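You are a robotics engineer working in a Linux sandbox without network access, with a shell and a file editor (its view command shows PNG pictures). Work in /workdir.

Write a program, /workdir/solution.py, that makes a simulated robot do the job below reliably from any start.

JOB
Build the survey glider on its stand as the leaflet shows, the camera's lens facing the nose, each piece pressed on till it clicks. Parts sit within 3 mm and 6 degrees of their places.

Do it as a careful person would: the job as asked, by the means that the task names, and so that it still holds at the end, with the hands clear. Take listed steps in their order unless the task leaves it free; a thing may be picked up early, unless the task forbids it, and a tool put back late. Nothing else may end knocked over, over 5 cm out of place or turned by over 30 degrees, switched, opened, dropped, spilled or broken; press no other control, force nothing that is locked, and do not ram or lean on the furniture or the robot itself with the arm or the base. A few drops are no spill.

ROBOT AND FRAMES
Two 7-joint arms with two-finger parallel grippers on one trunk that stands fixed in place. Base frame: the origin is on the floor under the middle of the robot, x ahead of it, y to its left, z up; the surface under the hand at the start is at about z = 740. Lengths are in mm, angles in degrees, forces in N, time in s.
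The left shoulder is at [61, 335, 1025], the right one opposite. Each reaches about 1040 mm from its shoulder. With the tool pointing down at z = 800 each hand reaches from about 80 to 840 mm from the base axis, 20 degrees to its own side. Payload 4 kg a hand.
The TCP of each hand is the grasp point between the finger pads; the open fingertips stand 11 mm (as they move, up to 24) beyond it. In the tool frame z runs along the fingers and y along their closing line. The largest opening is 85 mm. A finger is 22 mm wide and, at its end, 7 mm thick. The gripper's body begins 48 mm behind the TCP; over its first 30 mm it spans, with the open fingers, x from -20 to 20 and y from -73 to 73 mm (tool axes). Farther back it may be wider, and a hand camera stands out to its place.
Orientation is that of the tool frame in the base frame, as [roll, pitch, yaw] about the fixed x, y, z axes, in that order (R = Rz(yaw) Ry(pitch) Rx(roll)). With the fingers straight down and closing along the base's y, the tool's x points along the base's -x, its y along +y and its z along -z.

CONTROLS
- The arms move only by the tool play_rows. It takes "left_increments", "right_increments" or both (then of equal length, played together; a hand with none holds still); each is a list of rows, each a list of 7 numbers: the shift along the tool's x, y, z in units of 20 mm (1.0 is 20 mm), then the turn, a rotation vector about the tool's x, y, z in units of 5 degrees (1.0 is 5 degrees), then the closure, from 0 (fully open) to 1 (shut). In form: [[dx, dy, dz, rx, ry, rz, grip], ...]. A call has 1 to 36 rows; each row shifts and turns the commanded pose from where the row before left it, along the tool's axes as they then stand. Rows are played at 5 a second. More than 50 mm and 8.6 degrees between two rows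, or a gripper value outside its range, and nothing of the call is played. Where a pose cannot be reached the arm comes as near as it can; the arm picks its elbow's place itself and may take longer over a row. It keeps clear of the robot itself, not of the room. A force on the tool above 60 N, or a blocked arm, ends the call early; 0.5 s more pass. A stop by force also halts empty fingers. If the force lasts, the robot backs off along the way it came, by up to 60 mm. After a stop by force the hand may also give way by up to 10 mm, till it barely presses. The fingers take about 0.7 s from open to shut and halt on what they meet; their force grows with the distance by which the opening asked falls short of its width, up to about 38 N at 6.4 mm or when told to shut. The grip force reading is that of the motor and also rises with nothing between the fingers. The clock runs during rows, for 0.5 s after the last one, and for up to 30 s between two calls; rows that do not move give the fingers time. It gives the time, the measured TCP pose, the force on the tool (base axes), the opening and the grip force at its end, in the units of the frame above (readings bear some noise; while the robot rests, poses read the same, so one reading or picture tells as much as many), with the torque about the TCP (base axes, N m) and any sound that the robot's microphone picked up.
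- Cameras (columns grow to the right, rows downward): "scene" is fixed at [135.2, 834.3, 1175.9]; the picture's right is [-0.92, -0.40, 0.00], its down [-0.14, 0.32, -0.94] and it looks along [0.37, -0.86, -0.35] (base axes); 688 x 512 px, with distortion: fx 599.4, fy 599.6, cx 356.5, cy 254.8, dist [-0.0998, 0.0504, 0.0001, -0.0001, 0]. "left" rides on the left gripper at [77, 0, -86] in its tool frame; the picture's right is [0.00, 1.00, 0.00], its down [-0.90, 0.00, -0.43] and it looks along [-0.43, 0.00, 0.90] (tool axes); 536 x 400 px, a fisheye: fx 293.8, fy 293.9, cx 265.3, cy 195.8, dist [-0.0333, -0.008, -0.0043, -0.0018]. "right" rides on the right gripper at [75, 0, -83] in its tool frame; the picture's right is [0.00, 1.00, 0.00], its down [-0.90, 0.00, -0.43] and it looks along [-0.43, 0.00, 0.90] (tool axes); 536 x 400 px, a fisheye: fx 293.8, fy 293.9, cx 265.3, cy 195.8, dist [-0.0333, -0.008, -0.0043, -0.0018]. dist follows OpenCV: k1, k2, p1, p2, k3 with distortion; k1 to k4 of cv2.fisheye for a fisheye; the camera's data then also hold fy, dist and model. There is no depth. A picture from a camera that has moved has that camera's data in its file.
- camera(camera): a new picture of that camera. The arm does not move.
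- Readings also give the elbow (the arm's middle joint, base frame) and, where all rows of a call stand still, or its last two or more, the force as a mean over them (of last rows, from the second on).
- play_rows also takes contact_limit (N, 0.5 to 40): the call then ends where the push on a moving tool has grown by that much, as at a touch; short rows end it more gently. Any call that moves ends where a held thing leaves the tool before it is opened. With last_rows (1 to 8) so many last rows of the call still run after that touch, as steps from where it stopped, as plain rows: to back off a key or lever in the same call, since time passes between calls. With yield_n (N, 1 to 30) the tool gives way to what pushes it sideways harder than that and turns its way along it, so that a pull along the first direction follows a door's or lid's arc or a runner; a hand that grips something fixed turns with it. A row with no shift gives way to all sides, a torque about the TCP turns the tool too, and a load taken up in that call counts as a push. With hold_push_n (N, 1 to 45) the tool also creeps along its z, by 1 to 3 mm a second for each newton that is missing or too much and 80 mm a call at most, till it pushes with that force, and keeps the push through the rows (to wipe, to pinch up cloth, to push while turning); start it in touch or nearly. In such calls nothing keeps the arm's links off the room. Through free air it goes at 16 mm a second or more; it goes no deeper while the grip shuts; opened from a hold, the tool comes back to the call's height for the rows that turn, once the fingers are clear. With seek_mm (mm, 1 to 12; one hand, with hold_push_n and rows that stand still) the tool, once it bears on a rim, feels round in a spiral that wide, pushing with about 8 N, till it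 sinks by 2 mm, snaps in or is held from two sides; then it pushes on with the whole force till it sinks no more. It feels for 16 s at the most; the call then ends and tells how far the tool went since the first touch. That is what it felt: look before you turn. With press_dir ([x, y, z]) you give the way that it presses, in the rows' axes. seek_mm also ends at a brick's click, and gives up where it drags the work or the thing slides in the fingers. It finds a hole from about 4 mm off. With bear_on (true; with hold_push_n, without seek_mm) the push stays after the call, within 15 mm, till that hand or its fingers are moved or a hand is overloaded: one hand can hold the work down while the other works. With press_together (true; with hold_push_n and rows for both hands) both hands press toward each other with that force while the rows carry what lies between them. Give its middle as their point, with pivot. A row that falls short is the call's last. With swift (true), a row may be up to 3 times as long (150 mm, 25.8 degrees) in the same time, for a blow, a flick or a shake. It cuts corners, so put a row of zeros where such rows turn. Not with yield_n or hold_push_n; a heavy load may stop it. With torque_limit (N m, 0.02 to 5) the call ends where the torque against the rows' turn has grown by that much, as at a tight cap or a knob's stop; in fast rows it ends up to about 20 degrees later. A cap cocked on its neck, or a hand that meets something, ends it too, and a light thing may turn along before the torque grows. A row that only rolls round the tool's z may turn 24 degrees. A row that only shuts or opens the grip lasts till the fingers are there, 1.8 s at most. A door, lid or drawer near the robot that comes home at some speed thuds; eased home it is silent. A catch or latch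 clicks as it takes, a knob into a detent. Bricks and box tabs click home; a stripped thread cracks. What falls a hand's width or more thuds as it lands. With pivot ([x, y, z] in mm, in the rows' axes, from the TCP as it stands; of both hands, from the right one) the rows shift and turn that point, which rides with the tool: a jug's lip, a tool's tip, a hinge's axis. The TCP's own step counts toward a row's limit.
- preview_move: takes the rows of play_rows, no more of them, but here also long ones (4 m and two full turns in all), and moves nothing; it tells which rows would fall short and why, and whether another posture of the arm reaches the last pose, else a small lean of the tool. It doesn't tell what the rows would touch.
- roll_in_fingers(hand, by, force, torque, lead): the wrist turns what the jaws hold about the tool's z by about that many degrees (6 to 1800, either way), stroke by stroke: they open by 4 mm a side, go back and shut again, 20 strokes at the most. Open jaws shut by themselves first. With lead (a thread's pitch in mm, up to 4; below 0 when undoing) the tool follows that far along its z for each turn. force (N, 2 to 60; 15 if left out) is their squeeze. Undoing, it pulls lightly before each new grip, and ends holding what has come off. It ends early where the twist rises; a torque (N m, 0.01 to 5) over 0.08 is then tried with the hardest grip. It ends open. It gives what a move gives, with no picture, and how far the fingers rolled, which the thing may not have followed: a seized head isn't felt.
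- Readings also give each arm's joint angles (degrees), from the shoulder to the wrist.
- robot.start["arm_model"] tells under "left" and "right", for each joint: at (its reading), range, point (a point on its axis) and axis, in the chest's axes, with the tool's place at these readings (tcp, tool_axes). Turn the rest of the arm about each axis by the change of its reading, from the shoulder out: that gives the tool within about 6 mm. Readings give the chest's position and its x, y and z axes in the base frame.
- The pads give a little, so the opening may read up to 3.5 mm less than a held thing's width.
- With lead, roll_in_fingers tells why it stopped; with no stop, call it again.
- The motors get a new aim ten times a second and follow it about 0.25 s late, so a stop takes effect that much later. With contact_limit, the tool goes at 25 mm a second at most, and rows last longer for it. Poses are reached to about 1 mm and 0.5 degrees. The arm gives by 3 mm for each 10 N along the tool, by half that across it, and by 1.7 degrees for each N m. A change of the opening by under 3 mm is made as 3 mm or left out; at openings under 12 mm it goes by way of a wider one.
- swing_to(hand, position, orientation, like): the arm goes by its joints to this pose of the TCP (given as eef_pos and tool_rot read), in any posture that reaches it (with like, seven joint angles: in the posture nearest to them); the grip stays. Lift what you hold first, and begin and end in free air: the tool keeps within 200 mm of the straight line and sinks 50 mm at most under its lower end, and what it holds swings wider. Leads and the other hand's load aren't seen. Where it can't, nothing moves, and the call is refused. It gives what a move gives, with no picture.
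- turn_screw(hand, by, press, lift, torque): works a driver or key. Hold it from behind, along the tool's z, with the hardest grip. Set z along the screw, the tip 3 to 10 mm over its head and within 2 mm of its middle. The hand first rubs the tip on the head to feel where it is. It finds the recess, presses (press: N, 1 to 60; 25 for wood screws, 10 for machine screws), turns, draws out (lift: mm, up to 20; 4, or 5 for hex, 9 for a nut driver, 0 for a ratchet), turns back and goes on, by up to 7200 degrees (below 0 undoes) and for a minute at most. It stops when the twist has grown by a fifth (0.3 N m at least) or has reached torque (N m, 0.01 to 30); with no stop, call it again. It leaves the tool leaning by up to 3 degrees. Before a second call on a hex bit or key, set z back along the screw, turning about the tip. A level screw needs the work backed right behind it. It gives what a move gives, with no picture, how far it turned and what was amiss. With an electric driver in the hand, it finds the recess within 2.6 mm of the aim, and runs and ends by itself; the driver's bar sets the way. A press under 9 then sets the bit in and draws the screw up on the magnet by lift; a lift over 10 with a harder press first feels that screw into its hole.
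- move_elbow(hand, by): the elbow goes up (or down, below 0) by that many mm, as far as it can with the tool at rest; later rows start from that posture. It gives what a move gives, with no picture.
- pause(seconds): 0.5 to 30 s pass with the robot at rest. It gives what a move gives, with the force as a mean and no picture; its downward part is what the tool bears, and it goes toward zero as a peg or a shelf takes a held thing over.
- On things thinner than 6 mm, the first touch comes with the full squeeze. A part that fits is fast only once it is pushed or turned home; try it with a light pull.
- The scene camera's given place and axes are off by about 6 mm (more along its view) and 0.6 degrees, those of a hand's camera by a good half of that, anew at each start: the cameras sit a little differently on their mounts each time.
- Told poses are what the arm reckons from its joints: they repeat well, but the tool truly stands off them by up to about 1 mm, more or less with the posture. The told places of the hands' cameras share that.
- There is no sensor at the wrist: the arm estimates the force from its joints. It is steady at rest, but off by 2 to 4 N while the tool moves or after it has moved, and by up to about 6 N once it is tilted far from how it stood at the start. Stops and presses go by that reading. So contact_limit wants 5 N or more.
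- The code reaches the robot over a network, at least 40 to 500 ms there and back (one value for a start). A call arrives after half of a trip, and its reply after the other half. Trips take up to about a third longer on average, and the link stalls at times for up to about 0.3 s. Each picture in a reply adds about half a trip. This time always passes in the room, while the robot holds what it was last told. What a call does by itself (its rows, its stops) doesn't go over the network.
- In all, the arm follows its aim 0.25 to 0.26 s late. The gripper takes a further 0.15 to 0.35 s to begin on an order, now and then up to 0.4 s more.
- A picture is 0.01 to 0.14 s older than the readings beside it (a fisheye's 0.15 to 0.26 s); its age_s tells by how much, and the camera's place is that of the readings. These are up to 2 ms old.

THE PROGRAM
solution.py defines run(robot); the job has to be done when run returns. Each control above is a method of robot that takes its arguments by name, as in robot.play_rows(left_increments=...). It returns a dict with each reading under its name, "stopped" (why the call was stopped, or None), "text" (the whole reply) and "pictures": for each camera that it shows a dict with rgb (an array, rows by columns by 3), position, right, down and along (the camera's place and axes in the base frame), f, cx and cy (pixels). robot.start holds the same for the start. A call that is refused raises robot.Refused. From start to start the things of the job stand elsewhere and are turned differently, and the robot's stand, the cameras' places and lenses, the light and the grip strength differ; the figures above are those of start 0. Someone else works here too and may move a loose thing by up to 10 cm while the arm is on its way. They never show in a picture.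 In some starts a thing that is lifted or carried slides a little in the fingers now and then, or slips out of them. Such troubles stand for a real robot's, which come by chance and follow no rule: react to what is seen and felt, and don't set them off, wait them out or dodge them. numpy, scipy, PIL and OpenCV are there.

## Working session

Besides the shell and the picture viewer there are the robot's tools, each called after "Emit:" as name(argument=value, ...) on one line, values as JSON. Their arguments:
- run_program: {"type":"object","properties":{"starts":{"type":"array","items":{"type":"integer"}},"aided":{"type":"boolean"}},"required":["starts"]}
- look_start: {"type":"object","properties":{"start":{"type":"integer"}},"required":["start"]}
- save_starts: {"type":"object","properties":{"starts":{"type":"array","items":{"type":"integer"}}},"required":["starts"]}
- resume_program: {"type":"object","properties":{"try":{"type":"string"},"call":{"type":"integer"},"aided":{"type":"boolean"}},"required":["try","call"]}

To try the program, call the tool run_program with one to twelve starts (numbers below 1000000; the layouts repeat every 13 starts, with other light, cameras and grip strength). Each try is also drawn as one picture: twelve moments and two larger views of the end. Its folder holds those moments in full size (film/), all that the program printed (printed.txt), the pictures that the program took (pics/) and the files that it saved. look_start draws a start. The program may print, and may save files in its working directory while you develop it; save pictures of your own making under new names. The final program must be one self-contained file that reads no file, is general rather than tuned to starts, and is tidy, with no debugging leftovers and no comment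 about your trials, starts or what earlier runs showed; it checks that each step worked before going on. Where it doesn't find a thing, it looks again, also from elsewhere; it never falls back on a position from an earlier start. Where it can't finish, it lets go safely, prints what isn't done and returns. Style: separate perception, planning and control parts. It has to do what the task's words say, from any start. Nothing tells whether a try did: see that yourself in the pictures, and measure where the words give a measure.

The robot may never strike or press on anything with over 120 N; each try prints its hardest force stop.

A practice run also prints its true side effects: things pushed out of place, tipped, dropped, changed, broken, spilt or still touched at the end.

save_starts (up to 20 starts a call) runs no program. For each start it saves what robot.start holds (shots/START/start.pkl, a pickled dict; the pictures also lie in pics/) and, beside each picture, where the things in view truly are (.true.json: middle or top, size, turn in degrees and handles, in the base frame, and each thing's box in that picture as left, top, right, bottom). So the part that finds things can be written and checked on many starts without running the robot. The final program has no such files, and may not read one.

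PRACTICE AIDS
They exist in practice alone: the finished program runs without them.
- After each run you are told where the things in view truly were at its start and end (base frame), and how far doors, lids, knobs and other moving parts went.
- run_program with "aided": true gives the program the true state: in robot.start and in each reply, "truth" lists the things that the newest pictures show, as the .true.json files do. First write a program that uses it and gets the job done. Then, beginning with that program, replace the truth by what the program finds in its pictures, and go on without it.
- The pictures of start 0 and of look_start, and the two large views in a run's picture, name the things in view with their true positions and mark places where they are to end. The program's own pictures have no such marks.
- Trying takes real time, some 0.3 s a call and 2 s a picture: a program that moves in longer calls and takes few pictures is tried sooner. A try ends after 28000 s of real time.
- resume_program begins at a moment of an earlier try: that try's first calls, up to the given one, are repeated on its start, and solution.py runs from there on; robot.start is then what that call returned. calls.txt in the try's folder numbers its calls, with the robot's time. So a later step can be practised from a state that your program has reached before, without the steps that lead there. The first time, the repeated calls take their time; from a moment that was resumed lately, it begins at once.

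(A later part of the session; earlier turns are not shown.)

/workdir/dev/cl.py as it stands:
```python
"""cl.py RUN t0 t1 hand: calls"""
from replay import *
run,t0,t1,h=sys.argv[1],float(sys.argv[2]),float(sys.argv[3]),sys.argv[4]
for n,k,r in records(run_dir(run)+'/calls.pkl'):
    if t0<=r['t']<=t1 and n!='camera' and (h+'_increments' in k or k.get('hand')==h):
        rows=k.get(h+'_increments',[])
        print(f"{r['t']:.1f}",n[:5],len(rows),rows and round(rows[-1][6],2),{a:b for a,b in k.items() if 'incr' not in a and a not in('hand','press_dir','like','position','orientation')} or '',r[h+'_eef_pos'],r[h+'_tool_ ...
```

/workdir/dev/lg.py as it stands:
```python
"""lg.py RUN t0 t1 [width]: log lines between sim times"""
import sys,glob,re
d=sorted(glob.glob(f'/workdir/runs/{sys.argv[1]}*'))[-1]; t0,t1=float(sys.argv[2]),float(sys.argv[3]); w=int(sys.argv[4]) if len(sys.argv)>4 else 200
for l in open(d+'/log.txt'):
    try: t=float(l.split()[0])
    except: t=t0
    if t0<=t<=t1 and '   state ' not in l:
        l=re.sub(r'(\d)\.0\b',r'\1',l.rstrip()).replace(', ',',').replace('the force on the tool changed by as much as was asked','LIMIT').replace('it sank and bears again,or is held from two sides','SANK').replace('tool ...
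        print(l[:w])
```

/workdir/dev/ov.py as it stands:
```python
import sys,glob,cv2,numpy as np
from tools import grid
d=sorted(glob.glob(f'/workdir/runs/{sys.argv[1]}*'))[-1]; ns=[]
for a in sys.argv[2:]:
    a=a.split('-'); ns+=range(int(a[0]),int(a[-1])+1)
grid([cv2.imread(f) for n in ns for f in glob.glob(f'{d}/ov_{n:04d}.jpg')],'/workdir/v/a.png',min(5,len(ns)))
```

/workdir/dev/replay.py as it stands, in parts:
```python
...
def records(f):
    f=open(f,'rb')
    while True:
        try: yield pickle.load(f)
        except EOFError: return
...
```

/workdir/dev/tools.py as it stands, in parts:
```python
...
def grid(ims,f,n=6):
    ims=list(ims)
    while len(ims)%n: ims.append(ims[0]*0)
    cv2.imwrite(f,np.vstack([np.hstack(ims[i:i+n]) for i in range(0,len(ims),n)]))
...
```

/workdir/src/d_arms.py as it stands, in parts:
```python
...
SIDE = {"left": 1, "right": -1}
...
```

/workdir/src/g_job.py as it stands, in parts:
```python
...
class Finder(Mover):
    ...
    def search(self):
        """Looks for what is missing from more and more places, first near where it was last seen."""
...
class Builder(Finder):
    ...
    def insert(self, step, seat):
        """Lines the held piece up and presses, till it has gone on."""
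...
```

Emit:
run_program(starts=[19,27,41,23,38,39])

```text
start 19: the program ran to its end; ended at 1019 s after 616 calls; force stops 0; side effects: none; picture: runs/021_start19/film.png
truly, at the start (base frame, mm): glider stand middle [394.0, 86.0, 783.0], turned -95.0 degrees; fuselage beam middle [388.0, 215.0, 759.0], turned 91.0 degrees; long jumbo pin middle [262.0, 167.0, 756.0], turned -77.0 degrees; long jumbo pin middle [272.0, -313.0, 747.0], turned -82.0 degrees; long jumbo pin middle [345.0, -179.0, 756.0], turned -20.0 degrees; long jumbo pin middle [430.0, -241.0, 756.0], turned 136.0 degrees; short jumbo pin middle [339.0, -274.0, 757.0], turned 19.0 degrees; short jumbo pin middle [342.0, -126.0, 757.0], turned -36.0 degrees; green-tipped wing middle [485.0, 353.0, 762.0], turned -89.0 degrees; red-tipped wing middle [484.0, -103.0, 762.0], turned -93.0 degrees; wing clamp middle [282.0, 386.0, 759.0], turned -137.0 degrees; tailplane middle [406.0, -106.0, 759.0], turned -88.0 degrees; tail fin middle [357.0, 476.0, 755.0], turned 85.0 degrees; canopy middle [365.0, 385.0, 760.0], turned -59.0 degrees; camera pod middle [321.0, 300.0, 764.0], turned -118.0 degrees; teal t-shirt middle [593.0, -411.0, 772.0], its own corners (two of the hem, then the upper outer ends) [[514.0, -415.0, 741.0], [586.0, -407.0, 741.0], [642.0, -509.0, 741.0], [538.0, -334.0, 741.0]], the middle of its top edge [677.0, -433.0, 745.0], 21% lying open
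truly, at the end (base frame, mm): glider stand middle [395.0, 86.0, 783.0], turned -95.0 degrees; fuselage beam middle [405.0, 85.0, 809.0], turned 85.0 degrees; long jumbo pin middle [414.0, 84.0, 829.0], turned -105.0 degrees; long jumbo pin middle [434.0, 82.0, 828.0], turned -84.0 degrees; green-tipped wing middle [416.0, -7.0, 832.0], turned 85.0 degrees; red-tipped wing middle [433.0, 174.0, 832.0], turned 84.0 degrees; wing clamp middle [425.0, 83.0, 848.0], turned 82.0 degrees; tailplane middle [323.0, 92.0, 828.0], turned 86.0 degrees; tail fin middle [320.0, 93.0, 873.0], turned 85.0 degrees; canopy middle [474.0, 79.0, 833.0], turned 84.0 degrees; camera pod middle [379.0, 87.0, 834.0], turned 84.0 degrees; teal t-shirt middle [593.0, -411.0, 772.0], its own corners (two of the hem, then the upper outer ends) [[514.0, -415.0, 741.0], [586.0, -407.0, 741.0], [642.0, -509.0, 741.0], [538.0, -334.0, 741.0]], the middle of its top edge [677.0, -433.0, 745.0], 21% lying open; duster middle [581.0, 614.0, 758.0], its own corners [[675.0, 666.0, 745.0], [672.0, 579.0, 750.0], [490.0, 607.0, 741.0], [543.0, 700.0, 741.0]], 25% lying open; glider board middle [389.0, 99.0, 750.0], turned -91.0 degrees; glider leaflet middle [685.0, 56.0, 873.0], turned -84.0 degrees
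beam on the stand: done
long pin in hole 3: done
long pin in hole 4: done
long pin in hole 8: done
long pin in hole 9: done
short pin in hole 1: done
short pin in hole 6: done
green-tipped wing: done
red-tipped wing: done
wing clamp: done
tailplane: done
fin: done
canopy: done
camera pod: done
The glider is built.

start 27: the program ran to its end; ended at 489 s after 381 calls; force stops 0; side effects: gl pin1 on the floor; picture: runs/021_start27/film.png
truly, at the start (base frame, mm): glider stand middle [508.0, -10.0, 783.0], turned -90.0 degrees; fuselage beam middle [444.0, 93.0, 759.0], turned -98.0 degrees; long jumbo pin middle [355.0, 11.0, 755.0], turned -120.0 degrees; long jumbo pin middle [465.0, -175.0, 756.0], turned -10.0 degrees; long jumbo pin middle [435.0, -299.0, 756.0], turned 72.0 degrees; long jumbo pin middle [422.0, -242.0, 756.0], turned -24.0 degrees; short jumbo pin middle [454.0, -232.0, 756.0], turned 43.0 degrees; short jumbo pin middle [431.0, -355.0, 756.0], turned -64.0 degrees; green-tipped wing middle [612.0, 319.0, 762.0], turned -88.0 degrees; red-tipped wing middle [598.0, -210.0, 762.0], turned -92.0 degrees; wing clamp middle [459.0, 336.0, 759.0], turned 150.0 degrees; tailplane middle [521.0, -244.0, 759.0], turned -84.0 degrees; tail fin middle [516.0, 335.0, 756.0], turned 99.0 degrees; canopy middle [429.0, 164.0, 760.0], turned 152.0 degrees; camera pod middle [493.0, 236.0, 764.0], turned -20.0 degrees; glider board middle [500.0, -10.0, 750.0], turned -90.0 degrees
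truly, at the end (base frame, mm): glider stand middle [508.0, -10.0, 783.0], turned -90.0 degrees; fuselage beam middle [498.0, -10.0, 809.0], turned -90.0 degrees; long jumbo pin middle [468.0, -10.0, 828.0], turned -168.0 degrees; long jumbo pin middle [488.0, -10.0, 828.0], turned -101.0 degrees; long jumbo pin middle [568.0, -10.0, 828.0], turned 167.0 degrees; short jumbo pin middle [470.0, -264.0, 756.0], turned 29.0 degrees; short jumbo pin middle [431.0, -355.0, 756.0], turned -64.0 degrees; green-tipped wing middle [612.0, 319.0, 762.0], turned -88.0 degrees; red-tipped wing middle [598.0, -210.0, 762.0], turned -92.0 degrees; wing clamp middle [459.0, 336.0, 759.0], turned 150.0 degrees; tailplane middle [521.0, -244.0, 759.0], turned -84.0 degrees; tail fin middle [516.0, 335.0, 756.0], turned 99.0 degrees; canopy middle [429.0, 164.0, 760.0], turned 152.0 degrees; camera pod middle [493.0, 236.0, 764.0], turned -20.0 degrees; teal t-shirt middle [693.0, -510.0, 772.0], its own corners (two of the hem, then the upper outer ends) [[614.0, -515.0, 741.0], [686.0, -506.0, 741.0], [743.0, -609.0, 741.0], [638.0, -434.0, 741.0]], the middle of its top edge [777.0, -533.0, 745.0], 21% lying open; duster middle [681.0, 514.0, 758.0], its own corners [[775.0, 566.0, 745.0], [772.0, 479.0, 750.0], [589.0, 508.0, 741.0], [642.0, 600.0, 741.0]], 25% lying open
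beam on the stand: done
long pin in hole 3: done
long pin in hole 4: the piece has slipped out of the fingers
long pin in hole 4: done
long pin in hole 8: done
Stopping: the long pin is nowhere to be seen.
Not done: long pin in hole 9, short pin in hole 1, short pin in hole 6, green-tipped wing, red-tipped wing, wing clamp, tailplane, fin, canopy, camera pod.

start 41: the program ran to its end; ended at 158 s after 116 calls; force stops 0; side effects: none; picture: runs/021_start41/film.png
truly, at the start (base frame, mm): glider stand middle [658.0, -10.0, 783.0], turned -90.0 degrees; fuselage beam middle [679.0, 64.0, 759.0], turned 89.0 degrees; long jumbo pin middle [528.0, 143.0, 756.0], turned -63.0 degrees; long jumbo pin middle [612.0, -193.0, 756.0], turned 60.0 degrees; long jumbo pin middle [522.0, -362.0, 756.0], turned 11.0 degrees; long jumbo pin middle [649.0, -368.0, 756.0], turned -60.0 degrees; short jumbo pin middle [639.0, -311.0, 756.0], turned -76.0 degrees; short jumbo pin middle [585.0, -298.0, 756.0], turned 65.0 degrees; green-tipped wing middle [743.0, 246.0, 762.0], turned -88.0 degrees; red-tipped wing middle [748.0, -210.0, 762.0], turned -92.0 degrees; wing clamp middle [571.0, 228.0, 759.0], turned -114.0 degrees; tailplane middle [670.0, -215.0, 759.0], turned -87.0 degrees; tail fin middle [579.0, 303.0, 756.0], turned 167.0 degrees; canopy middle [611.0, 163.0, 760.0], turned -51.0 degrees; camera pod middle [660.0, 251.0, 764.0], turned 54.0 degrees; glider board middle [650.0, -10.0, 750.0], turned -90.0 degrees
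truly, at the end (base frame, mm): glider stand middle [658.0, -10.0, 783.0], turned -90.0 degrees; fuselage beam middle [670.0, 9.0, 769.0], turned 90.0 degrees; long jumbo pin middle [528.0, 143.0, 756.0], turned -63.0 degrees; long jumbo pin middle [612.0, -193.0, 756.0], turned 60.0 degrees; long jumbo pin middle [522.0, -362.0, 756.0], turned 11.0 degrees; long jumbo pin middle [649.0, -368.0, 756.0], turned -60.0 degrees; short jumbo pin middle [639.0, -311.0, 756.0], turned -76.0 degrees; short jumbo pin middle [585.0, -298.0, 756.0], turned 65.0 degrees; green-tipped wing middle [743.0, 246.0, 762.0], turned -88.0 degrees; red-tipped wing middle [748.0, -210.0, 762.0], turned -92.0 degrees; wing clamp middle [571.0, 228.0, 759.0], turned -114.0 degrees; tailplane middle [670.0, -215.0, 759.0], turned -87.0 degrees; tail fin middle [579.0, 303.0, 756.0], turned 167.0 degrees; canopy middle [611.0, 163.0, 760.0], turned -51.0 degrees; camera pod middle [660.0, 251.0, 764.0], turned 54.0 degrees
beam on the stand: the piece has slipped out of the fingers
Stopping: the beam is nowhere to be seen.
Not done: beam on the stand, long pin in hole 3, long pin in hole 4, long pin in hole 8, long pin in hole 9, short pin in hole 1, short pin in hole 6, green-tipped wing, red-tipped wing, wing clamp, tailplane, fin, canopy, camera pod.

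start 23: the program ran to its end; ended at 1125 s after 641 calls; force stops 0; side effects: none; picture: runs/021_start23/film.png
truly, at the start (base frame, mm): glider stand middle [408.0, -60.0, 783.0], turned -90.0 degrees; fuselage beam middle [334.0, 71.0, 759.0], turned -111.0 degrees; long jumbo pin middle [263.0, -68.0, 756.0], turned -27.0 degrees; long jumbo pin middle [410.0, -381.0, 756.0], turned 30.0 degrees; long jumbo pin middle [336.0, -438.0, 756.0], turned 177.0 degrees; long jumbo pin middle [299.0, -458.0, 753.0], turned -44.0 degrees; short jumbo pin middle [324.0, -341.0, 756.0], turned -16.0 degrees; short jumbo pin middle [351.0, -253.0, 756.0], turned 70.0 degrees; green-tipped wing middle [493.0, 196.0, 762.0], turned -88.0 degrees; red-tipped wing middle [498.0, -260.0, 762.0], turned -92.0 degrees; wing clamp middle [307.0, 264.0, 759.0], turned -85.0 degrees; tailplane middle [420.0, -265.0, 759.0], turned -87.0 degrees; tail fin middle [365.0, 319.0, 756.0], turned -172.0 degrees; canopy middle [424.0, 301.0, 760.0], turned -33.0 degrees; camera pod middle [390.0, 160.0, 764.0], turned 88.0 degrees; glider board middle [400.0, -60.0, 750.0], turned -90.0 degrees
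truly, at the end (base frame, mm): glider stand middle [408.0, -60.0, 783.0], turned -90.0 degrees; fuselage beam middle [398.0, -60.0, 809.0], turned -90.0 degrees; long jumbo pin middle [388.0, -60.0, 829.0], turned 100.0 degrees; long jumbo pin middle [368.0, -60.0, 829.0], turned 102.0 degrees; long jumbo pin middle [468.0, -60.0, 828.0], turned -167.0 degrees; long jumbo pin middle [488.0, -60.0, 828.0], turned -37.0 degrees; green-tipped wing middle [380.0, 30.0, 832.0], turned -91.0 degrees; red-tipped wing middle [379.0, -151.0, 832.0], turned -90.0 degrees; wing clamp middle [378.0, -60.0, 848.0], turned 89.0 degrees; tailplane middle [480.0, -60.0, 828.0], turned -91.0 degrees; tail fin middle [483.0, -60.0, 873.0], turned -90.0 degrees; canopy middle [328.0, -60.0, 833.0], turned 90.0 degrees; camera pod middle [424.0, -60.0, 834.0], turned -90.0 degrees; duster middle [581.0, 464.0, 758.0], its own corners [[675.0, 516.0, 745.0], [672.0, 429.0, 750.0], [489.0, 458.0, 741.0], [542.0, 550.0, 741.0]], 25% lying open; teal t-shirt middle [593.0, -560.0, 772.0], its own corners (two of the hem, then the upper outer ends) [[514.0, -565.0, 741.0], [586.0, -556.0, 741.0], [643.0, -659.0, 741.0], [538.0, -484.0, 741.0]], the middle of its top edge [677.0, -583.0, 745.0], 21% lying open; glider leaflet middle [683.0, -75.0, 873.0], turned -94.0 degrees
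beam on the stand: done
long pin in hole 3: done
long pin in hole 4: the piece has slipped out of the fingers
long pin in hole 4: done
long pin in hole 8: done
long pin in hole 9: done
short pin in hole 1: done
short pin in hole 6: done
green-tipped wing: done
red-tipped wing: the piece has slipped out of the fingers
red-tipped wing: done
wing clamp: done
tailplane: done
fin: done
canopy: done
camera pod: done
The glider is built.

start 38: the program ran to its end; ended at 1080 s after 622 calls; force stops 0; side effects: none; picture: runs/021_start38/film.png
truly, at the start (base frame, mm): glider stand middle [458.0, 40.0, 783.0], turned -90.0 degrees; fuselage beam middle [381.0, 144.0, 759.0], turned -85.0 degrees; long jumbo pin middle [306.0, -39.0, 755.0], turned -112.0 degrees; long jumbo pin middle [362.0, -343.0, 756.0], turned -96.0 degrees; long jumbo pin middle [414.0, -192.0, 756.0], turned 104.0 degrees; long jumbo pin middle [363.0, -170.0, 756.0], turned 4.0 degrees; short jumbo pin middle [399.0, -302.0, 756.0], turned -69.0 degrees; short jumbo pin middle [373.0, -210.0, 756.0], turned 61.0 degrees; green-tipped wing middle [543.0, 296.0, 762.0], turned -88.0 degrees; red-tipped wing middle [553.0, -144.0, 762.0], turned 87.0 degrees; wing clamp middle [334.0, 236.0, 759.0], turned 137.0 degrees; tailplane middle [470.0, -165.0, 759.0], turned -87.0 degrees; tail fin middle [457.0, 340.0, 756.0], turned -150.0 degrees; canopy middle [385.0, 350.0, 760.0], turned 3.0 degrees; camera pod middle [351.0, 296.0, 764.0], turned -14.0 degrees; glider leaflet middle [728.0, 96.0, 873.0], turned -94.0 degrees
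truly, at the end (base frame, mm): glider stand middle [458.0, 40.0, 783.0], turned -90.0 degrees; fuselage beam middle [448.0, 40.0, 809.0], turned -90.0 degrees; long jumbo pin middle [418.0, 40.0, 829.0], turned 78.0 degrees; long jumbo pin middle [438.0, 40.0, 828.0], turned -101.0 degrees; long jumbo pin middle [518.0, 40.0, 828.0], turned -81.0 degrees; long jumbo pin middle [538.0, 40.0, 828.0], turned -77.0 degrees; green-tipped wing middle [429.0, 130.0, 832.0], turned -90.0 degrees; red-tipped wing middle [429.0, -51.0, 832.0], turned -90.0 degrees; wing clamp middle [428.0, 40.0, 848.0], turned 88.0 degrees; tailplane middle [530.0, 40.0, 828.0], turned -90.0 degrees; tail fin middle [533.0, 40.0, 873.0], turned -89.0 degrees; canopy middle [378.0, 40.0, 833.0], turned 87.0 degrees; camera pod middle [474.0, 40.0, 834.0], turned -90.0 degrees; teal t-shirt middle [643.0, -460.0, 772.0], its own corners (two of the hem, then the upper outer ends) [[564.0, -465.0, 741.0], [636.0, -456.0, 741.0], [693.0, -559.0, 741.0], [588.0, -384.0, 741.0]], the middle of its top edge [727.0, -483.0, 745.0], 21% lying open; duster middle [631.0, 564.0, 758.0], its own corners [[724.0, 616.0, 745.0], [722.0, 529.0, 750.0], [539.0, 558.0, 741.0], [592.0, 650.0, 741.0]], 25% lying open; glider leaflet middle [728.0, 96.0, 873.0], turned -94.0 degrees
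beam on the stand: done
long pin in hole 3: done
long pin in hole 4: done
long pin in hole 8: done
long pin in hole 9: done
short pin in hole 1: the fingers did not get hold of the short pin
short pin in hole 1: the fingers are empty
short pin in hole 1: done
short pin in hole 6: done
green-tipped wing: done
red-tipped wing: done
wing clamp: done
tailplane: done
fin: done
canopy: done
camera pod: done
The glider is built.

start 39: the program ran to its end; ended at 934 s after 587 calls; force stops 0; side effects: none; picture: runs/021_start39/film.png
truly, at the start (base frame, mm): glider stand middle [508.0, 40.0, 783.0], turned -90.0 degrees; fuselage beam middle [490.0, 132.0, 759.0], turned -90.0 degrees; long jumbo pin middle [388.0, -65.0, 756.0], turned 111.0 degrees; long jumbo pin middle [404.0, -333.0, 756.0], turned 160.0 degrees; long jumbo pin middle [451.0, -174.0, 756.0], turned -54.0 degrees; long jumbo pin middle [354.0, -324.0, 755.0], turned 128.0 degrees; short jumbo pin middle [514.0, -150.0, 756.0], turned 44.0 degrees; short jumbo pin middle [422.0, -133.0, 756.0], turned -54.0 degrees; green-tipped wing middle [641.0, 349.0, 762.0], turned -167.0 degrees; red-tipped wing middle [598.0, -160.0, 762.0], turned -92.0 degrees; wing clamp middle [427.0, 317.0, 759.0], turned -159.0 degrees; tailplane middle [488.0, -276.0, 759.0], turned 54.0 degrees; tail fin middle [487.0, 317.0, 756.0], turned 61.0 degrees; canopy middle [549.0, 250.0, 760.0], turned -163.0 degrees; camera pod middle [468.0, 214.0, 764.0], turned 140.0 degrees; glider board middle [500.0, 40.0, 750.0], turned -90.0 degrees
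truly, at the end (base frame, mm): glider stand middle [509.0, 41.0, 783.0], turned -90.0 degrees; fuselage beam middle [498.0, 41.0, 809.0], turned -90.0 degrees; long jumbo pin middle [488.0, 41.0, 828.0], turned -78.0 degrees; long jumbo pin middle [468.0, 41.0, 828.0], turned 167.0 degrees; green-tipped wing middle [479.0, 132.0, 832.0], turned -90.0 degrees; red-tipped wing middle [479.0, -49.0, 832.0], turned -90.0 degrees; wing clamp middle [479.0, 41.0, 848.0], turned -89.0 degrees; tailplane middle [581.0, 42.0, 828.0], turned -89.0 degrees; tail fin middle [584.0, 42.0, 873.0], turned -89.0 degrees; canopy middle [429.0, 41.0, 833.0], turned -91.0 degrees; camera pod middle [525.0, 41.0, 834.0], turned -90.0 degrees; teal t-shirt middle [693.0, -460.0, 772.0], its own corners (two of the hem, then the upper outer ends) [[614.0, -465.0, 741.0], [686.0, -456.0, 741.0], [743.0, -559.0, 741.0], [638.0, -384.0, 741.0]], the middle of its top edge [777.0, -483.0, 745.0], 21% lying open; duster middle [681.0, 564.0, 758.0], its own corners [[774.0, 616.0, 745.0], [772.0, 529.0, 750.0], [589.0, 558.0, 741.0], [642.0, 650.0, 741.0]], 25% lying open
beam on the stand: done
long pin in hole 3: done
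long pin in hole 4: done
long pin in hole 8: done
long pin in hole 9: done
short pin in hole 1: done
short pin in hole 6: done
green-tipped wing: done
red-tipped wing: done
wing clamp: done
tailplane: done
fin: done
canopy: done
camera pod: done
The glider is built.
```

```bash
cd /workdir && for r in 27 41 23 38; do echo == $r; grep -n -B6 -A7 "EXC" runs/021_start$r/log.txt | cut -d' ' -f2- | sed 's/\.0\b//g; s/, /,/g; s/  */ /g' | cut -c1-170; done; grep -h -o "mem [0-9]*" runs/021_*/log.txt | sort | tail -1
```

```text
== 27
157.6 track#29 long pin 0.73/0.73 d[1.2,-0.6,0.5] a2
159.3 track#31 long pin 0.77/0.84 d[0,-0.1,0] a2
163.6 closed right 11.6 for 11.8
165 held#32 r [0.84] n1 [0.8,0.2,-0.6] [-0.1,-2.4,-0.3] 
165 hand_over [521.3,132.9,835.1] (0,0,24)Y lean0 c0.5
167.9 note right [259.8,24.6,807.3] F [2.8,-1.7,0.3] w 0 ['heard: thud'] stopped in row 4 (right hand): the held thing left the tool; the commanded pose is now the measur
167.9 EXC move Slip('the piece has slipped out of the fingers')
171.6 search ['long pin']
181.8 not found long pin 
187.6 not found long pin 
189.8 not found long pin 
192.9 move left [480,370,1060] off [2.1 0.2] dj 2 [-43,24,-57,84,21,82,76] []
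195.7 not found long pin 
197.9 not found long pin 
--
464.5 not found long pin 
471.4 not found long pin 
477.4 not found long pin 
479.8 not found long pin 
484.3 not found long pin 
486.7 not found long pin 
486.7 EXC carry_out GiveUp('the long pin is nowhere to be seen')
489.4 end cpu 49
== 41
 53.9 track#1 beam 0.91/0.91 d[-1.8,0.2,1.2] a1
 55.6 track#3 beam 0.89/0.90 d[0.6,-0.2,0.5] a1
 59.9 closed left 18.5 for 18.6
 61.4 held#4 l [0.84] n1 [0.6,-0,0.7] [-0.1,-0.6,0.2] 
 61.4 seat left [657.7,-9.8,799.8]
 64.2 note left [642.7,-11.1,864.5] F [1.2,-0.6,1.3] w 0 [] stopped in row 4 (left hand): the held thing left the tool; the commanded pose is now the measured one
 64.2 EXC move Slip('the piece has slipped out of the fingers')
 67.7 search ['beam']
 78.1 not found beam 
 84.9 not found beam 
 91 not found beam 
 96.3 not found beam 
101 not found beam 
105.4 not found beam 
--
129.7 not found beam 
135.4 not found beam 
140.8 not found beam 
145.7 not found beam 
150.4 not found beam 
154.7 not found beam 
154.7 EXC carry_out GiveUp('the beam is nowhere to be seen')
157.6 end cpu 26
== 23
200.8 hand_over [343,-203.7,834.6] (0,0,24)Y lean0 c0.7
216 held#30 rl [0.85,0.75] n11 [1.7,0.3,-1.3] [0,-0.5,0.4] flip-15
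222.4 closed right 11.6 for 11.8
225.7 held#32 rl [0.72,0.87] n11 [1,0.3,0.6] [-0.1,-0,-0.2] 
225.7 seat right [388.2,-59.5,799.4]
241.3 note right [374.7,-132.4,893.6] F [-1,-1.2,1.1] w 0 ['heard: thud'] stopped in row 24 (right hand): the held thing left the tool; the commanded pose is now the meas
241.3 EXC move Slip('the piece has slipped out of the fingers')
244.4 search ['long pin']
255.5 found long pin [370.8,-142.7,750.9] [-0.02 -0. 1. ]
255.5 take right long pin [370.8,-142.7,750.9] (0,0,24)Y lean0 c0.1 open28 
263.5 track#33 long pin 0.81/0.81 d[1.1,0.1,1.1] a1 | tailplane 0.94/0.94 d[-0.1,0.6,1.9] a1
266.3 track#35 long pin 0.84/0.88 d[0.6,0.3,0.9] a2 | tailplane 0.89/0.86 d[0.1,0.7,1.4] a1
271.9 closed right 12.1 for 11.8
273.5 held#36 r [0.74] n1 [0.8,-0.6,1] [-0.3,0.6,-0] 
--
673.2 track#121 red-tipped wing 0.02/0.02 d[-4.4,-8.7,-0.2] a3 | red-tipped wing 0.85/0.85 d[0.6,19.4,5.2] a4 | tailplane 0.87/0.87 d[-1.2,-2.9,0.4] a1
676.3 track#123 red-tipped wing 0.81/0.79 d[0.1,0,0.2] a0 | tailplane 0.88/0.91 d[-0.5,1.1,-1.2] a3
681 closed right 38.4 for 38.6
682.8 held#124 r [0.77] n1 [0.6,0.1,1.1] [0.1,-0.1,0.2] 
682.8 seat right [378.9,-60.1,818.4]
685.1 note right [389.7,-78.2,896.4] F [-2.6,-1.7,1.2] w 0 [] stopped in row 6 (right hand): the held thing left the tool; the commanded pose is now the measured one
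685.1 EXC move Slip('the piece has slipped out of the fingers')
688.3 search ['red-tipped wing']
699.5 found red-tipped wing [411.5,-128,753.1] [0.03 0.11 0.99]
699.5 take right red-tipped wing [411.5,-128,753.1] (0,5,11.5)X lean0 c0.3 open55 
707.9 track#125 red-tipped wing 0.83/0.83 d[0.2,-2.8,-4.1] a2 | tailplane 0.88/0.88 d[-0.3,-0.2,0.3] a1
710.1 track#127 red-tipped wing 0.65/0.57 d[0.1,0.5,-0.4] a1 | tailplane 0.82/0.78 d[0.2,1.8,0.9] a1
714.8 closed right 38.4 for 38.6
716.5 held#128 r [0.69] n1 [3.7,0.1,1.5] [1.2,-0.8,0.3] 
== 38
455.6 held#86 r [0.17] n11 [0,-0,0] [0,0,0] 
455.6 hand_over [399.3,-190.2,865.5] (0,0,24)Y lean0 c0.4
465.5 move left [399.5,-170.5,898.7] off [2.7 0.3] dj 11 [26,39,-31,94,-2,28,-46] []
465.5 held#88 lr [0.19,1] n11 [-3.3,0.8,-0.9] [0,0.5,1] 
469.4 move left [400.7,-184,873.8] off [2.2 0.2] dj 10 [27,43,-31,93,-2,26,-45] []
470.3 note left [401.2,-184.8,873.9] F [0.4,1.3,-0.4] w 11.2 [] stopped in row 1 (right hand): the held thing left the tool; the commanded pose is now the measured one
474.1 EXC close_on Mishap('the fingers did not get hold of the short pin')
478.7 hand_over [469.3,-183,858.2] (0,0,24)Y lean0 c0.8
481.5 EXC hand_over Slip('the fingers are empty')
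487.7 search ['short pin']
493.3 found short pin [387.2,-139.2,753] [0.03 1. 0.02]
493.3 take right short pin [387.2,-139.2,753] (0,-4.5,5)X lean0 c2.9 open28 
498 track#89 short pin 0.90/0.90 d[0.5,-0.4,-0.3] a2 | tailplane 0.90/0.90 d[-0.3,0,1] a1
501.1 track#91 short pin 0.85/0.82 d[-0.1,-0.3,-1.6] a4 | tailplane 0.90/0.91 d[-0.2,0.3,-0] a1
506 closed right 12 for 11.8
507.9 held#92 r [0.84] n1 [-0.3,-0.1,0.3] [0,-3,-0.1] 
mem 478
```

```bash
cd /workdir && for r in 019_start9 019_start10 020_start33; do echo == $r; grep -B3 -A5 "EXC.*Slip" runs/$r/log.txt | sed 's/\.0\b//g; s/, /,/g; s/  */ /g' | cut -c1-140; done; python3 dev/cl.py 021_start27 163 170 right | cut -c1-150; python3 - <<'EOF'
import sys; sys.path.insert(0,'/workdir/dev')
import cv2,glob
from tools import grid
a=sorted(glob.glob('/workdir/runs/021_start27/film/*.png')); b=sorted(glob.glob('/workdir/runs/021_start41/film/*.png')); print([x.split('/')[-1] for x in a+b])
grid([cv2.imread(a[0]),cv2.imread(b[-1])],'/workdir/v/a.png',2)
EOF
```

```text
== 019_start9
 492.4 held#78 lr [0.66,0.79] n11 [-0.9,-0.2,-1] [-0.4,0.6,0.2] 
 492.4 seat left [379.8,-10.5,838.6]
 498.8 note left [403.9,-53.5,881.8] F [0.2,-0.1,-0.8] w 0 ['heard: thud'] stopped in row 17 (left hand): the held thing left the tool; the 
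 498.8 EXC move Slip('the piece has slipped out of the fingers')
 509.5 search ['short pin']
 522.3 not found short pin 
 531.5 found short pin [429.8,-61.5,755.7] [-0.02 1. 0.02]
 531.5 take right short pin [289.8,-393.2,753.3] (0,-4.5,5)X lean-10 c3.5 open28 
 537.2 track#79 short pin 0.93/0.93 d[-1,1,-1.1] a2
== 019_start10
 555.5 track#109 green-tipped wing 0.71/0.69 d[-0.2,0.9,-1.4] a2 | canopy 0.82/1.00 d[-0.4,1.9,-1.4] a2
 560 closed left 38.3 for 38.6
 561.3 note left [496.2,114.1,804] F [0.1,-0.7,-0.3] w 9.9 [] stopped in row 5 (left hand): the held thing left the tool; the commanded pose
 561.3 EXC move Slip('the piece has slipped out of the fingers')
 567.6 swing left True
 567.6 search ['green-tipped wing']
 573 found green-tipped wing [496.7,103.9,748.5] [-0.01 -0. 1. ]
 573 take left green-tipped wing [496.7,103.9,748.5] (0,-5,4)X lean0 c0 open55 
 576.8 track#110 green-tipped wing 0.78/0.78 d[1,3.1,-1.2] a2 | canopy 0.86/0.86 d[0.1,-0.6,0] a1
== 020_start33
1029.4 held#172 rl [0.79,0.92] n1 [-0.2,0.1,1.9] [0.4,-0,-0.5] 
1029.4 seat right [444.7,-32.2,838.1]
1039.3 note right [431.2,-214.2,866.3] F [-1,-1.2,-1.6] w 0 [] stopped in row 9 (right hand): the held thing left the tool; the commanded po
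1039.3 EXC move Slip('the piece has slipped out of the fingers')
1045.7 swing right True
1045.7 search ['fin']
1052.2 found fin [432.4,-227.5,757.7] [-0.04 0.99 -0.14]
1052.2 take right fin [432.4,-227.5,757.7] (0,-6.5,7)X lean-20 c3.5 open55 
1057 track#173 fin 0.93/0.93 d[-0.4,2.5,1.7] a3
163.6 play_ 3 1.0  [330.3, 24.3, 777.4] [-179.7, 7.7, 150.0] F [1.6, 0.6, 1.8] w 11.6 [38, 45, -30, 106, 44, 43, 54]  
165.0 play_ 4 1.0  [330.0, 24.9, 807.3] [-179.7, 7.7, 150.0] F [3.2, -1.9, 0.1] w 11.6 [36, 42, -33, 105, 41, 47, 57]  
167.9 play_ 4 1.0  [259.8, 24.6, 807.3] [-179.8, 7.7, 150.0] F [2.8, -1.7, 0.3] w 0.0 [44, 39, -33, 111, 41, 45, 47] stopped in row 4 (right hand): th
['00_0s.png', '01_24s.png', '02_60s.png', '03_88s.png', '04_113s.png', '05_141s.png', '06_168s.png', '07_211s.png', '08_264s.png', '09_328s.png', '10_409s.png', '11_489s.png', '00_0s.png', '01_11s.png', '02_24s.png', '03_51s.png', '04_61s.png', '05_74s.png', '06_88s.png', '07_101s.png', '08_115s.png', '09_130s.png', '10_146s.png', '11_158s.png']
```

View /workdir/v/a.png

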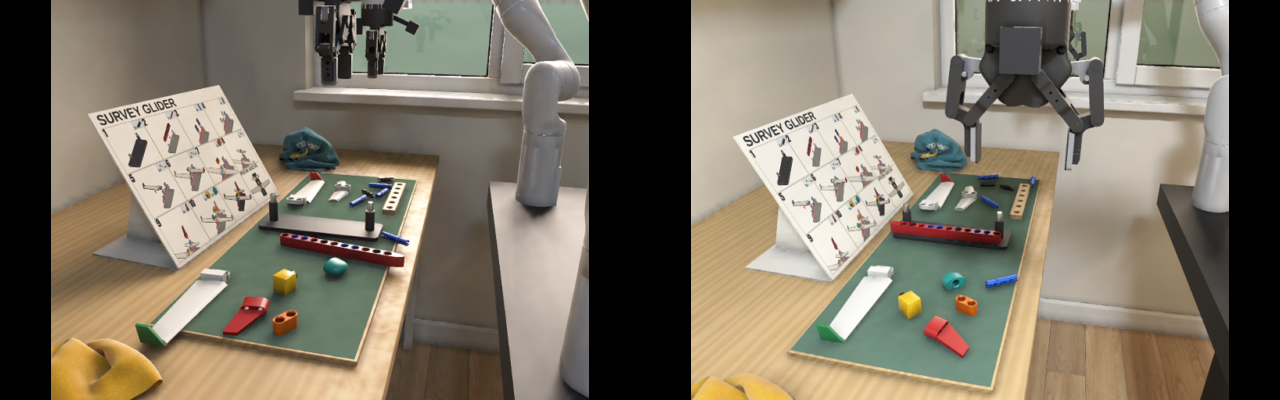

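```bash
cd /workdir && python3 dev/lg.py 021_start38 436 456 170; python3 dev/ov.py 021_start38 83-88;  python3 dev/cl.py 021_start38 449 472 right | cut -c1-130 | head -12
```

```text
 441.9 swing left True
 446.3 track#83 short pin 0.95/0.95 d[-0.2,0.4,-0.7] a6 | short pin 0.94/0.94 d[-0.9,-0.2,-0.9] a0
 448.8 track#85 short pin 0.91/0.89 d[0.1,0,-0.6] a5 | short pin 0.89/0.88 d[0.6,0.1,0.6] a1
 453.7 closed right 12 for 11.8
 455.6 held#86 r [0.17] n11 [0,-0,0] [0,0,0]
 455.6 hand_over [399.3,-190.2,865.5] (0,0,24)Y lean0 c0.4
451.9 play_ 5 0.67 {'contact_limit': 10} [404.1, -245.1, 775.5] [-179.9, -0.1, -1.6] F [1.0, -0.4, 2.2] w 27.6 [14, 34, 1, 124, -2
453.7 play_ 3 1.0  [404.2, -245.1, 775.6] [-179.9, -0.1, -1.1] F [1.3, -0.6, 1.7] w 12.0 [14, 34, 1, 124, -2, 22, -13]  
455.6 play_ 5 1.0  [404.6, -245.3, 805.4] [-179.9, -0.1, -1.1] F [0.9, -1.1, 1.1] w 11.2 [15, 29, 1, 123, -1, 28, -13]  
460.9 play_ 16 1.0  [399.6, -224.6, 845.1] [-179.8, 59.9, -89.8] F [0.7, -1.8, 1.4] w 10.8 [-37, 49, -15, 120, -52, 56, -19]  
```

View /workdir/v/a.png

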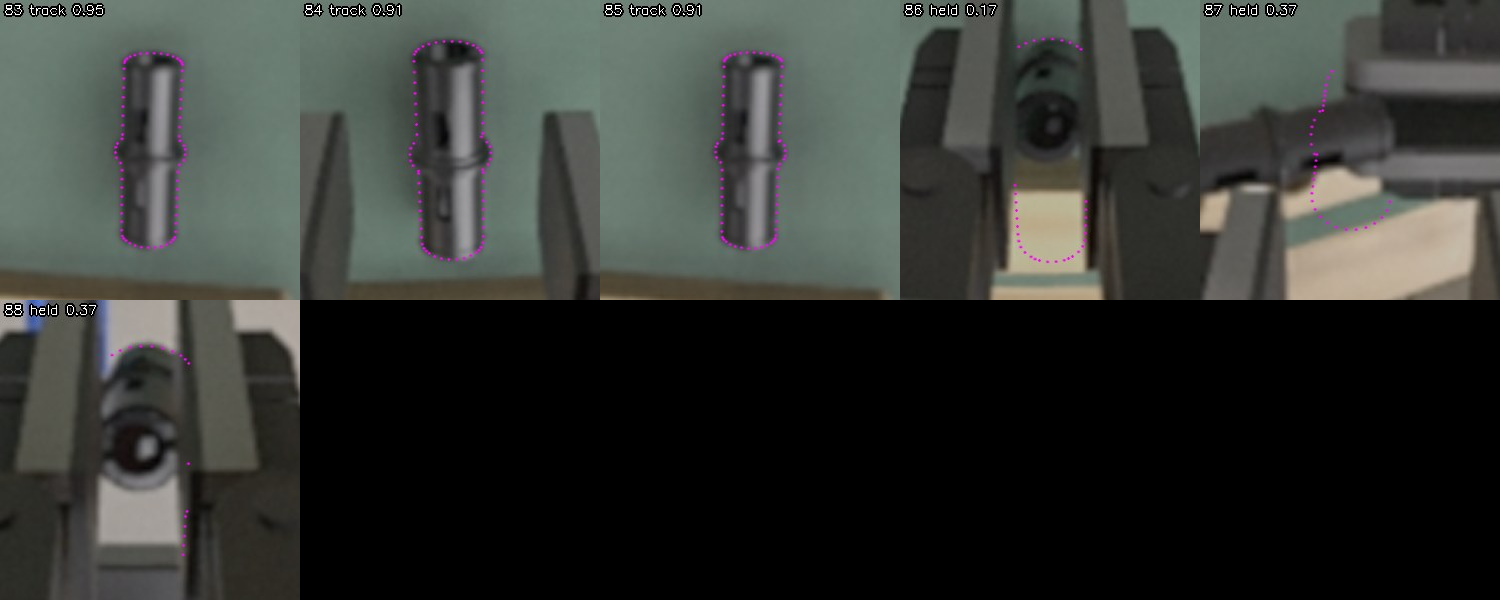

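```bash
cd /workdir && cat > dev/sup.py <<'EOF'
import sys,glob,re,numpy as np,collections
D=collections.defaultdict(list)
for p in sys.argv[1:]:
  for f in sorted(glob.glob(f'/workdir/runs/{p}*/log.txt')):
    kind=None
    for l in open(f):
        m=re.search(r' take (\w+) ([a-z -]+) \[',l)
        if m: kind=m[2]
        m=re.search(r'held#(\d+) (\w+) (\[.*?\])',l)
        if m:
            v=eval(m[3]); D[kind,len(v),' G0' in l].append((round(float(np.mean(v)),2),f.split('/')[-2][1:3]+'_'+f.split('/')[-2][9:]+'#'+m[1]))
for k,v in sorted(D.items()):
    v=sorted(v); print(k,len(v),'med',v[len(v)//2][0],' '.join(f'{a}({b})' for a,b in v[:4] if a<.56))
EOF
python3 dev/sup.py 019 020 021; cat > dev/wid.py <<'EOF'
import sys
from replay import *
out=[]
for p in sys.argv[1:]:
  for d in sorted(glob.glob(f'/workdir/runs/{p}*')):
    w={h:None for h in SIDE}; worst={}
    for n,k,r in records(d+'/calls.pkl'):
        for h in SIDE:
            rows=k.get(h+'_increments'); o=r[h+'_grip_width']
            if rows:
                if rows[-1][6]<1: w[h]=None
                elif w[h] is None and o>2: w[h]=(r['t'],o)
            if w[h] and abs(o-w[h][1])>abs(worst.get(w[h],(0,))[0]) and 'seek_mm' not in k and np.linalg.norm(r[h+'_contact_force'])<8: worst[w[h]]=(round(o-w[h][1],1),r['t'])
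    print(os.path.basename(d),len(worst),[(k,v) for k,v in worst.items() if abs(v[0])>.35 and k[1]+v[0]>1])
EOF
cd dev; python3 wid.py 019 020 021 | cut -c1-330
```

```text
('beam', 1, False) 26 med 0.82 
('beam', 2, True) 50 med 0.74 
('camera pod', 1, False) 30 med 0.83 
('camera pod', 2, True) 40 med 0.66 0.49(19_10#201) 0.53(21_23#194)
('canopy', 1, False) 21 med 0.8 0.49(20_33#190) 0.5(19_5#179)
('canopy', 2, False) 38 med 0.71 
('canopy', 2, True) 41 med 0.55 0.41(19_12#195) 0.42(20_37#174) 0.43(19_12#191) 0.43(19_9#188)
('fin', 1, False) 24 med 0.86 
('fin', 2, False) 45 med 0.78 
('fin', 2, True) 45 med 0.74 
('green-tipped wing', 1, False) 21 med 0.79 
('green-tipped wing', 2, True) 43 med 0.67 0.55(19_10#115)
('long pin', 1, False) 118 med 0.78 
('long pin', 2, False) 215 med 0.77 0.52(21_27#20) 0.53(21_27#18)
('long pin', 2, True) 194 med 0.8 
('red-tipped wing', 1, False) 23 med 0.75 0.55(20_29#126)
('red-tipped wing', 2, True) 48 med 0.65 0.52(19_10#133) 0.53(19_10#131)
('short pin', 1, False) 53 med 0.73 0.17(21_38#86) 0.48(19_9#82) 0.49(19_10#92) 0.51(19_12#92)
('short pin', 2, False) 121 med 0.73 0.4(19_5#92) 0.48(21_38#96) 0.5(20_33#88) 0.52(20_31#70)
('short pin', 2, True) 84 med 0.66 0.42(20_30#90) 0.47(20_29#86) 0.47(21_23#100) 0.48(20_29#84)
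('tailplane', 1, False) 28 med 0.81 
('tailplane', 2, True) 44 med 0.65 0.43(20_35#146) 0.44(20_35#148) 0.53(19_7#155) 0.54(19_7#157)
('wing clamp', 1, False) 22 med 0.82 
('wing clamp', 2, True) 41 med 0.69 0.39(19_7#143) 0.46(19_7#145)
019_start10 4 []
019_start11 1 [((385.7, 12.1), (-0.6, 387.2))]
019_start12 7 [((111.7, 12.0), (-0.5, 113.2)), ((180.7, 12.0), (-0.5, 197.6)), ((268.2, 12.0), (-0.5, 274.0)), ((441.5, 12.0), (-0.5, 443.1)), ((649.5, 18.8), (-0.4, 672.2)), ((762.6, 18.4), (0.4, 803.2)), ((839.4, 23.2), (-0.9, 848.9))]
019_start5 9 [((295.4, 12.1), (-0.5, 297.1)), ((387.3, 12.1), (-0.5, 397.3)), ((428.9, 12.1), (-0.5, 434.4)), ((452.4, 12.1), (-0.5, 454.0)), ((584.8, 38.8), (-0.4, 619.5)), ((650.5, 18.9), (-0.5, 652.0)), ((870.7, 24.0), (-1.2, 899.2))]
019_start6 0 []
019_start7 5 [((175.1, 12.1), (-0.4, 192.6)), ((233.7, 12.1), (-0.4, 252.1)), ((450.1, 12.1), (-0.4, 467.0)), ((834.0, 18.7), (-0.4, 850.2)), ((894.0, 23.0), (-0.4, 922.7))]
019_start8 1 [((444.8, 12.1), (-0.5, 469.0))]
019_start9 9 [((327.5, 12.0), (-0.5, 337.7)), ((392.8, 12.0), (-0.5, 402.2)), ((465.5, 12.0), (-0.5, 467.5)), ((545.4, 12.0), (-0.5, 547.3)), ((646.7, 12.0), (-0.5, 648.6)), ((668.9, 12.0), (-0.5, 694.6))]
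020_start14 3 []
020_start26 1 []
020_start28 4 [((98.2, 12.0), (-0.4, 113.8)), ((208.8, 12.0), (-0.4, 221.7))]
020_start29 6 []
020_start30 4 [((164.6, 12.1), (-0.4, 181.1)), ((223.1, 12.1), (-0.4, 230.6)), ((398.2, 12.1), (-0.4, 419.6)), ((605.2, 38.2), (0.4, 627.4))]
020_start31 4 [((252.4, 11.9), (-0.4, 273.2)), ((456.7, 11.9), (-0.4, 493.9)), ((810.4, 18.9), (-0.4, 823.5))]
020_start32 2 [((135.4, 18.5), (-0.6, 140.6))]
020_start33 6 [((59.1, 18.4), (0.5, 91.7)), ((243.3, 12.0), (-0.5, 244.8)), ((446.0, 12.0), (-0.5, 447.7)), ((490.8, 12.0), (-0.5, 507.2)), ((721.0, 38.4), (0.5, 749.1))]
020_start34 3 [((367.0, 12.1), (-0.4, 388.3)), ((424.2, 12.1), (-0.4, 443.6)), ((953.5, 18.7), (-0.4, 995.5))]
020_start35 2 [((109.9, 12.0), (-0.4, 132.9)), ((795.2, 18.8), (-0.5, 819.6))]
020_start36 3 []
020_start37 6 [((446.6, 12.1), (-0.5, 466.1)), ((765.2, 38.4), (0.4, 795.0)), ((818.5, 18.9), (-0.5, 838.9)), ((1122.6, 18.9), (-0.5, 1135.6)), ((1185.3, 39.3), (-0.5, 1204.7))]
021_start19 2 [((826.2, 19.2), (-0.7, 868.9)), ((890.8, 39.6), (-0.5, 895.0))]
021_start23 3 [((325.9, 12.1), (-0.5, 327.7))]
021_start27 2 [((118.3, 12.0), (-0.4, 139.7))]
021_start38 6 [((331.5, 12.0), (-0.4, 337.9)), ((506.0, 12.0), (-0.4, 525.4)), ((583.4, 12.0), (-0.4, 601.2)), ((721.2, 38.4), (0.4, 752.0)), ((890.0, 18.8), (-0.4, 924.4))]
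021_start39 8 [((65.4, 18.3), (0.4, 91.7)), ((109.7, 12.1), (-0.4, 127.0)), ((168.9, 12.1), (-0.4, 185.1)), ((369.1, 12.1), (-0.4, 387.6)), ((428.9, 12.1), (-0.4, 446.8)), ((734.0, 38.2), (-0.4, 753.6)), ((753.6, 19.1), (-0.4, 771.8)), ((837.5, 22.6), (-0.4, 869.4))]
021_start41 1 []
```

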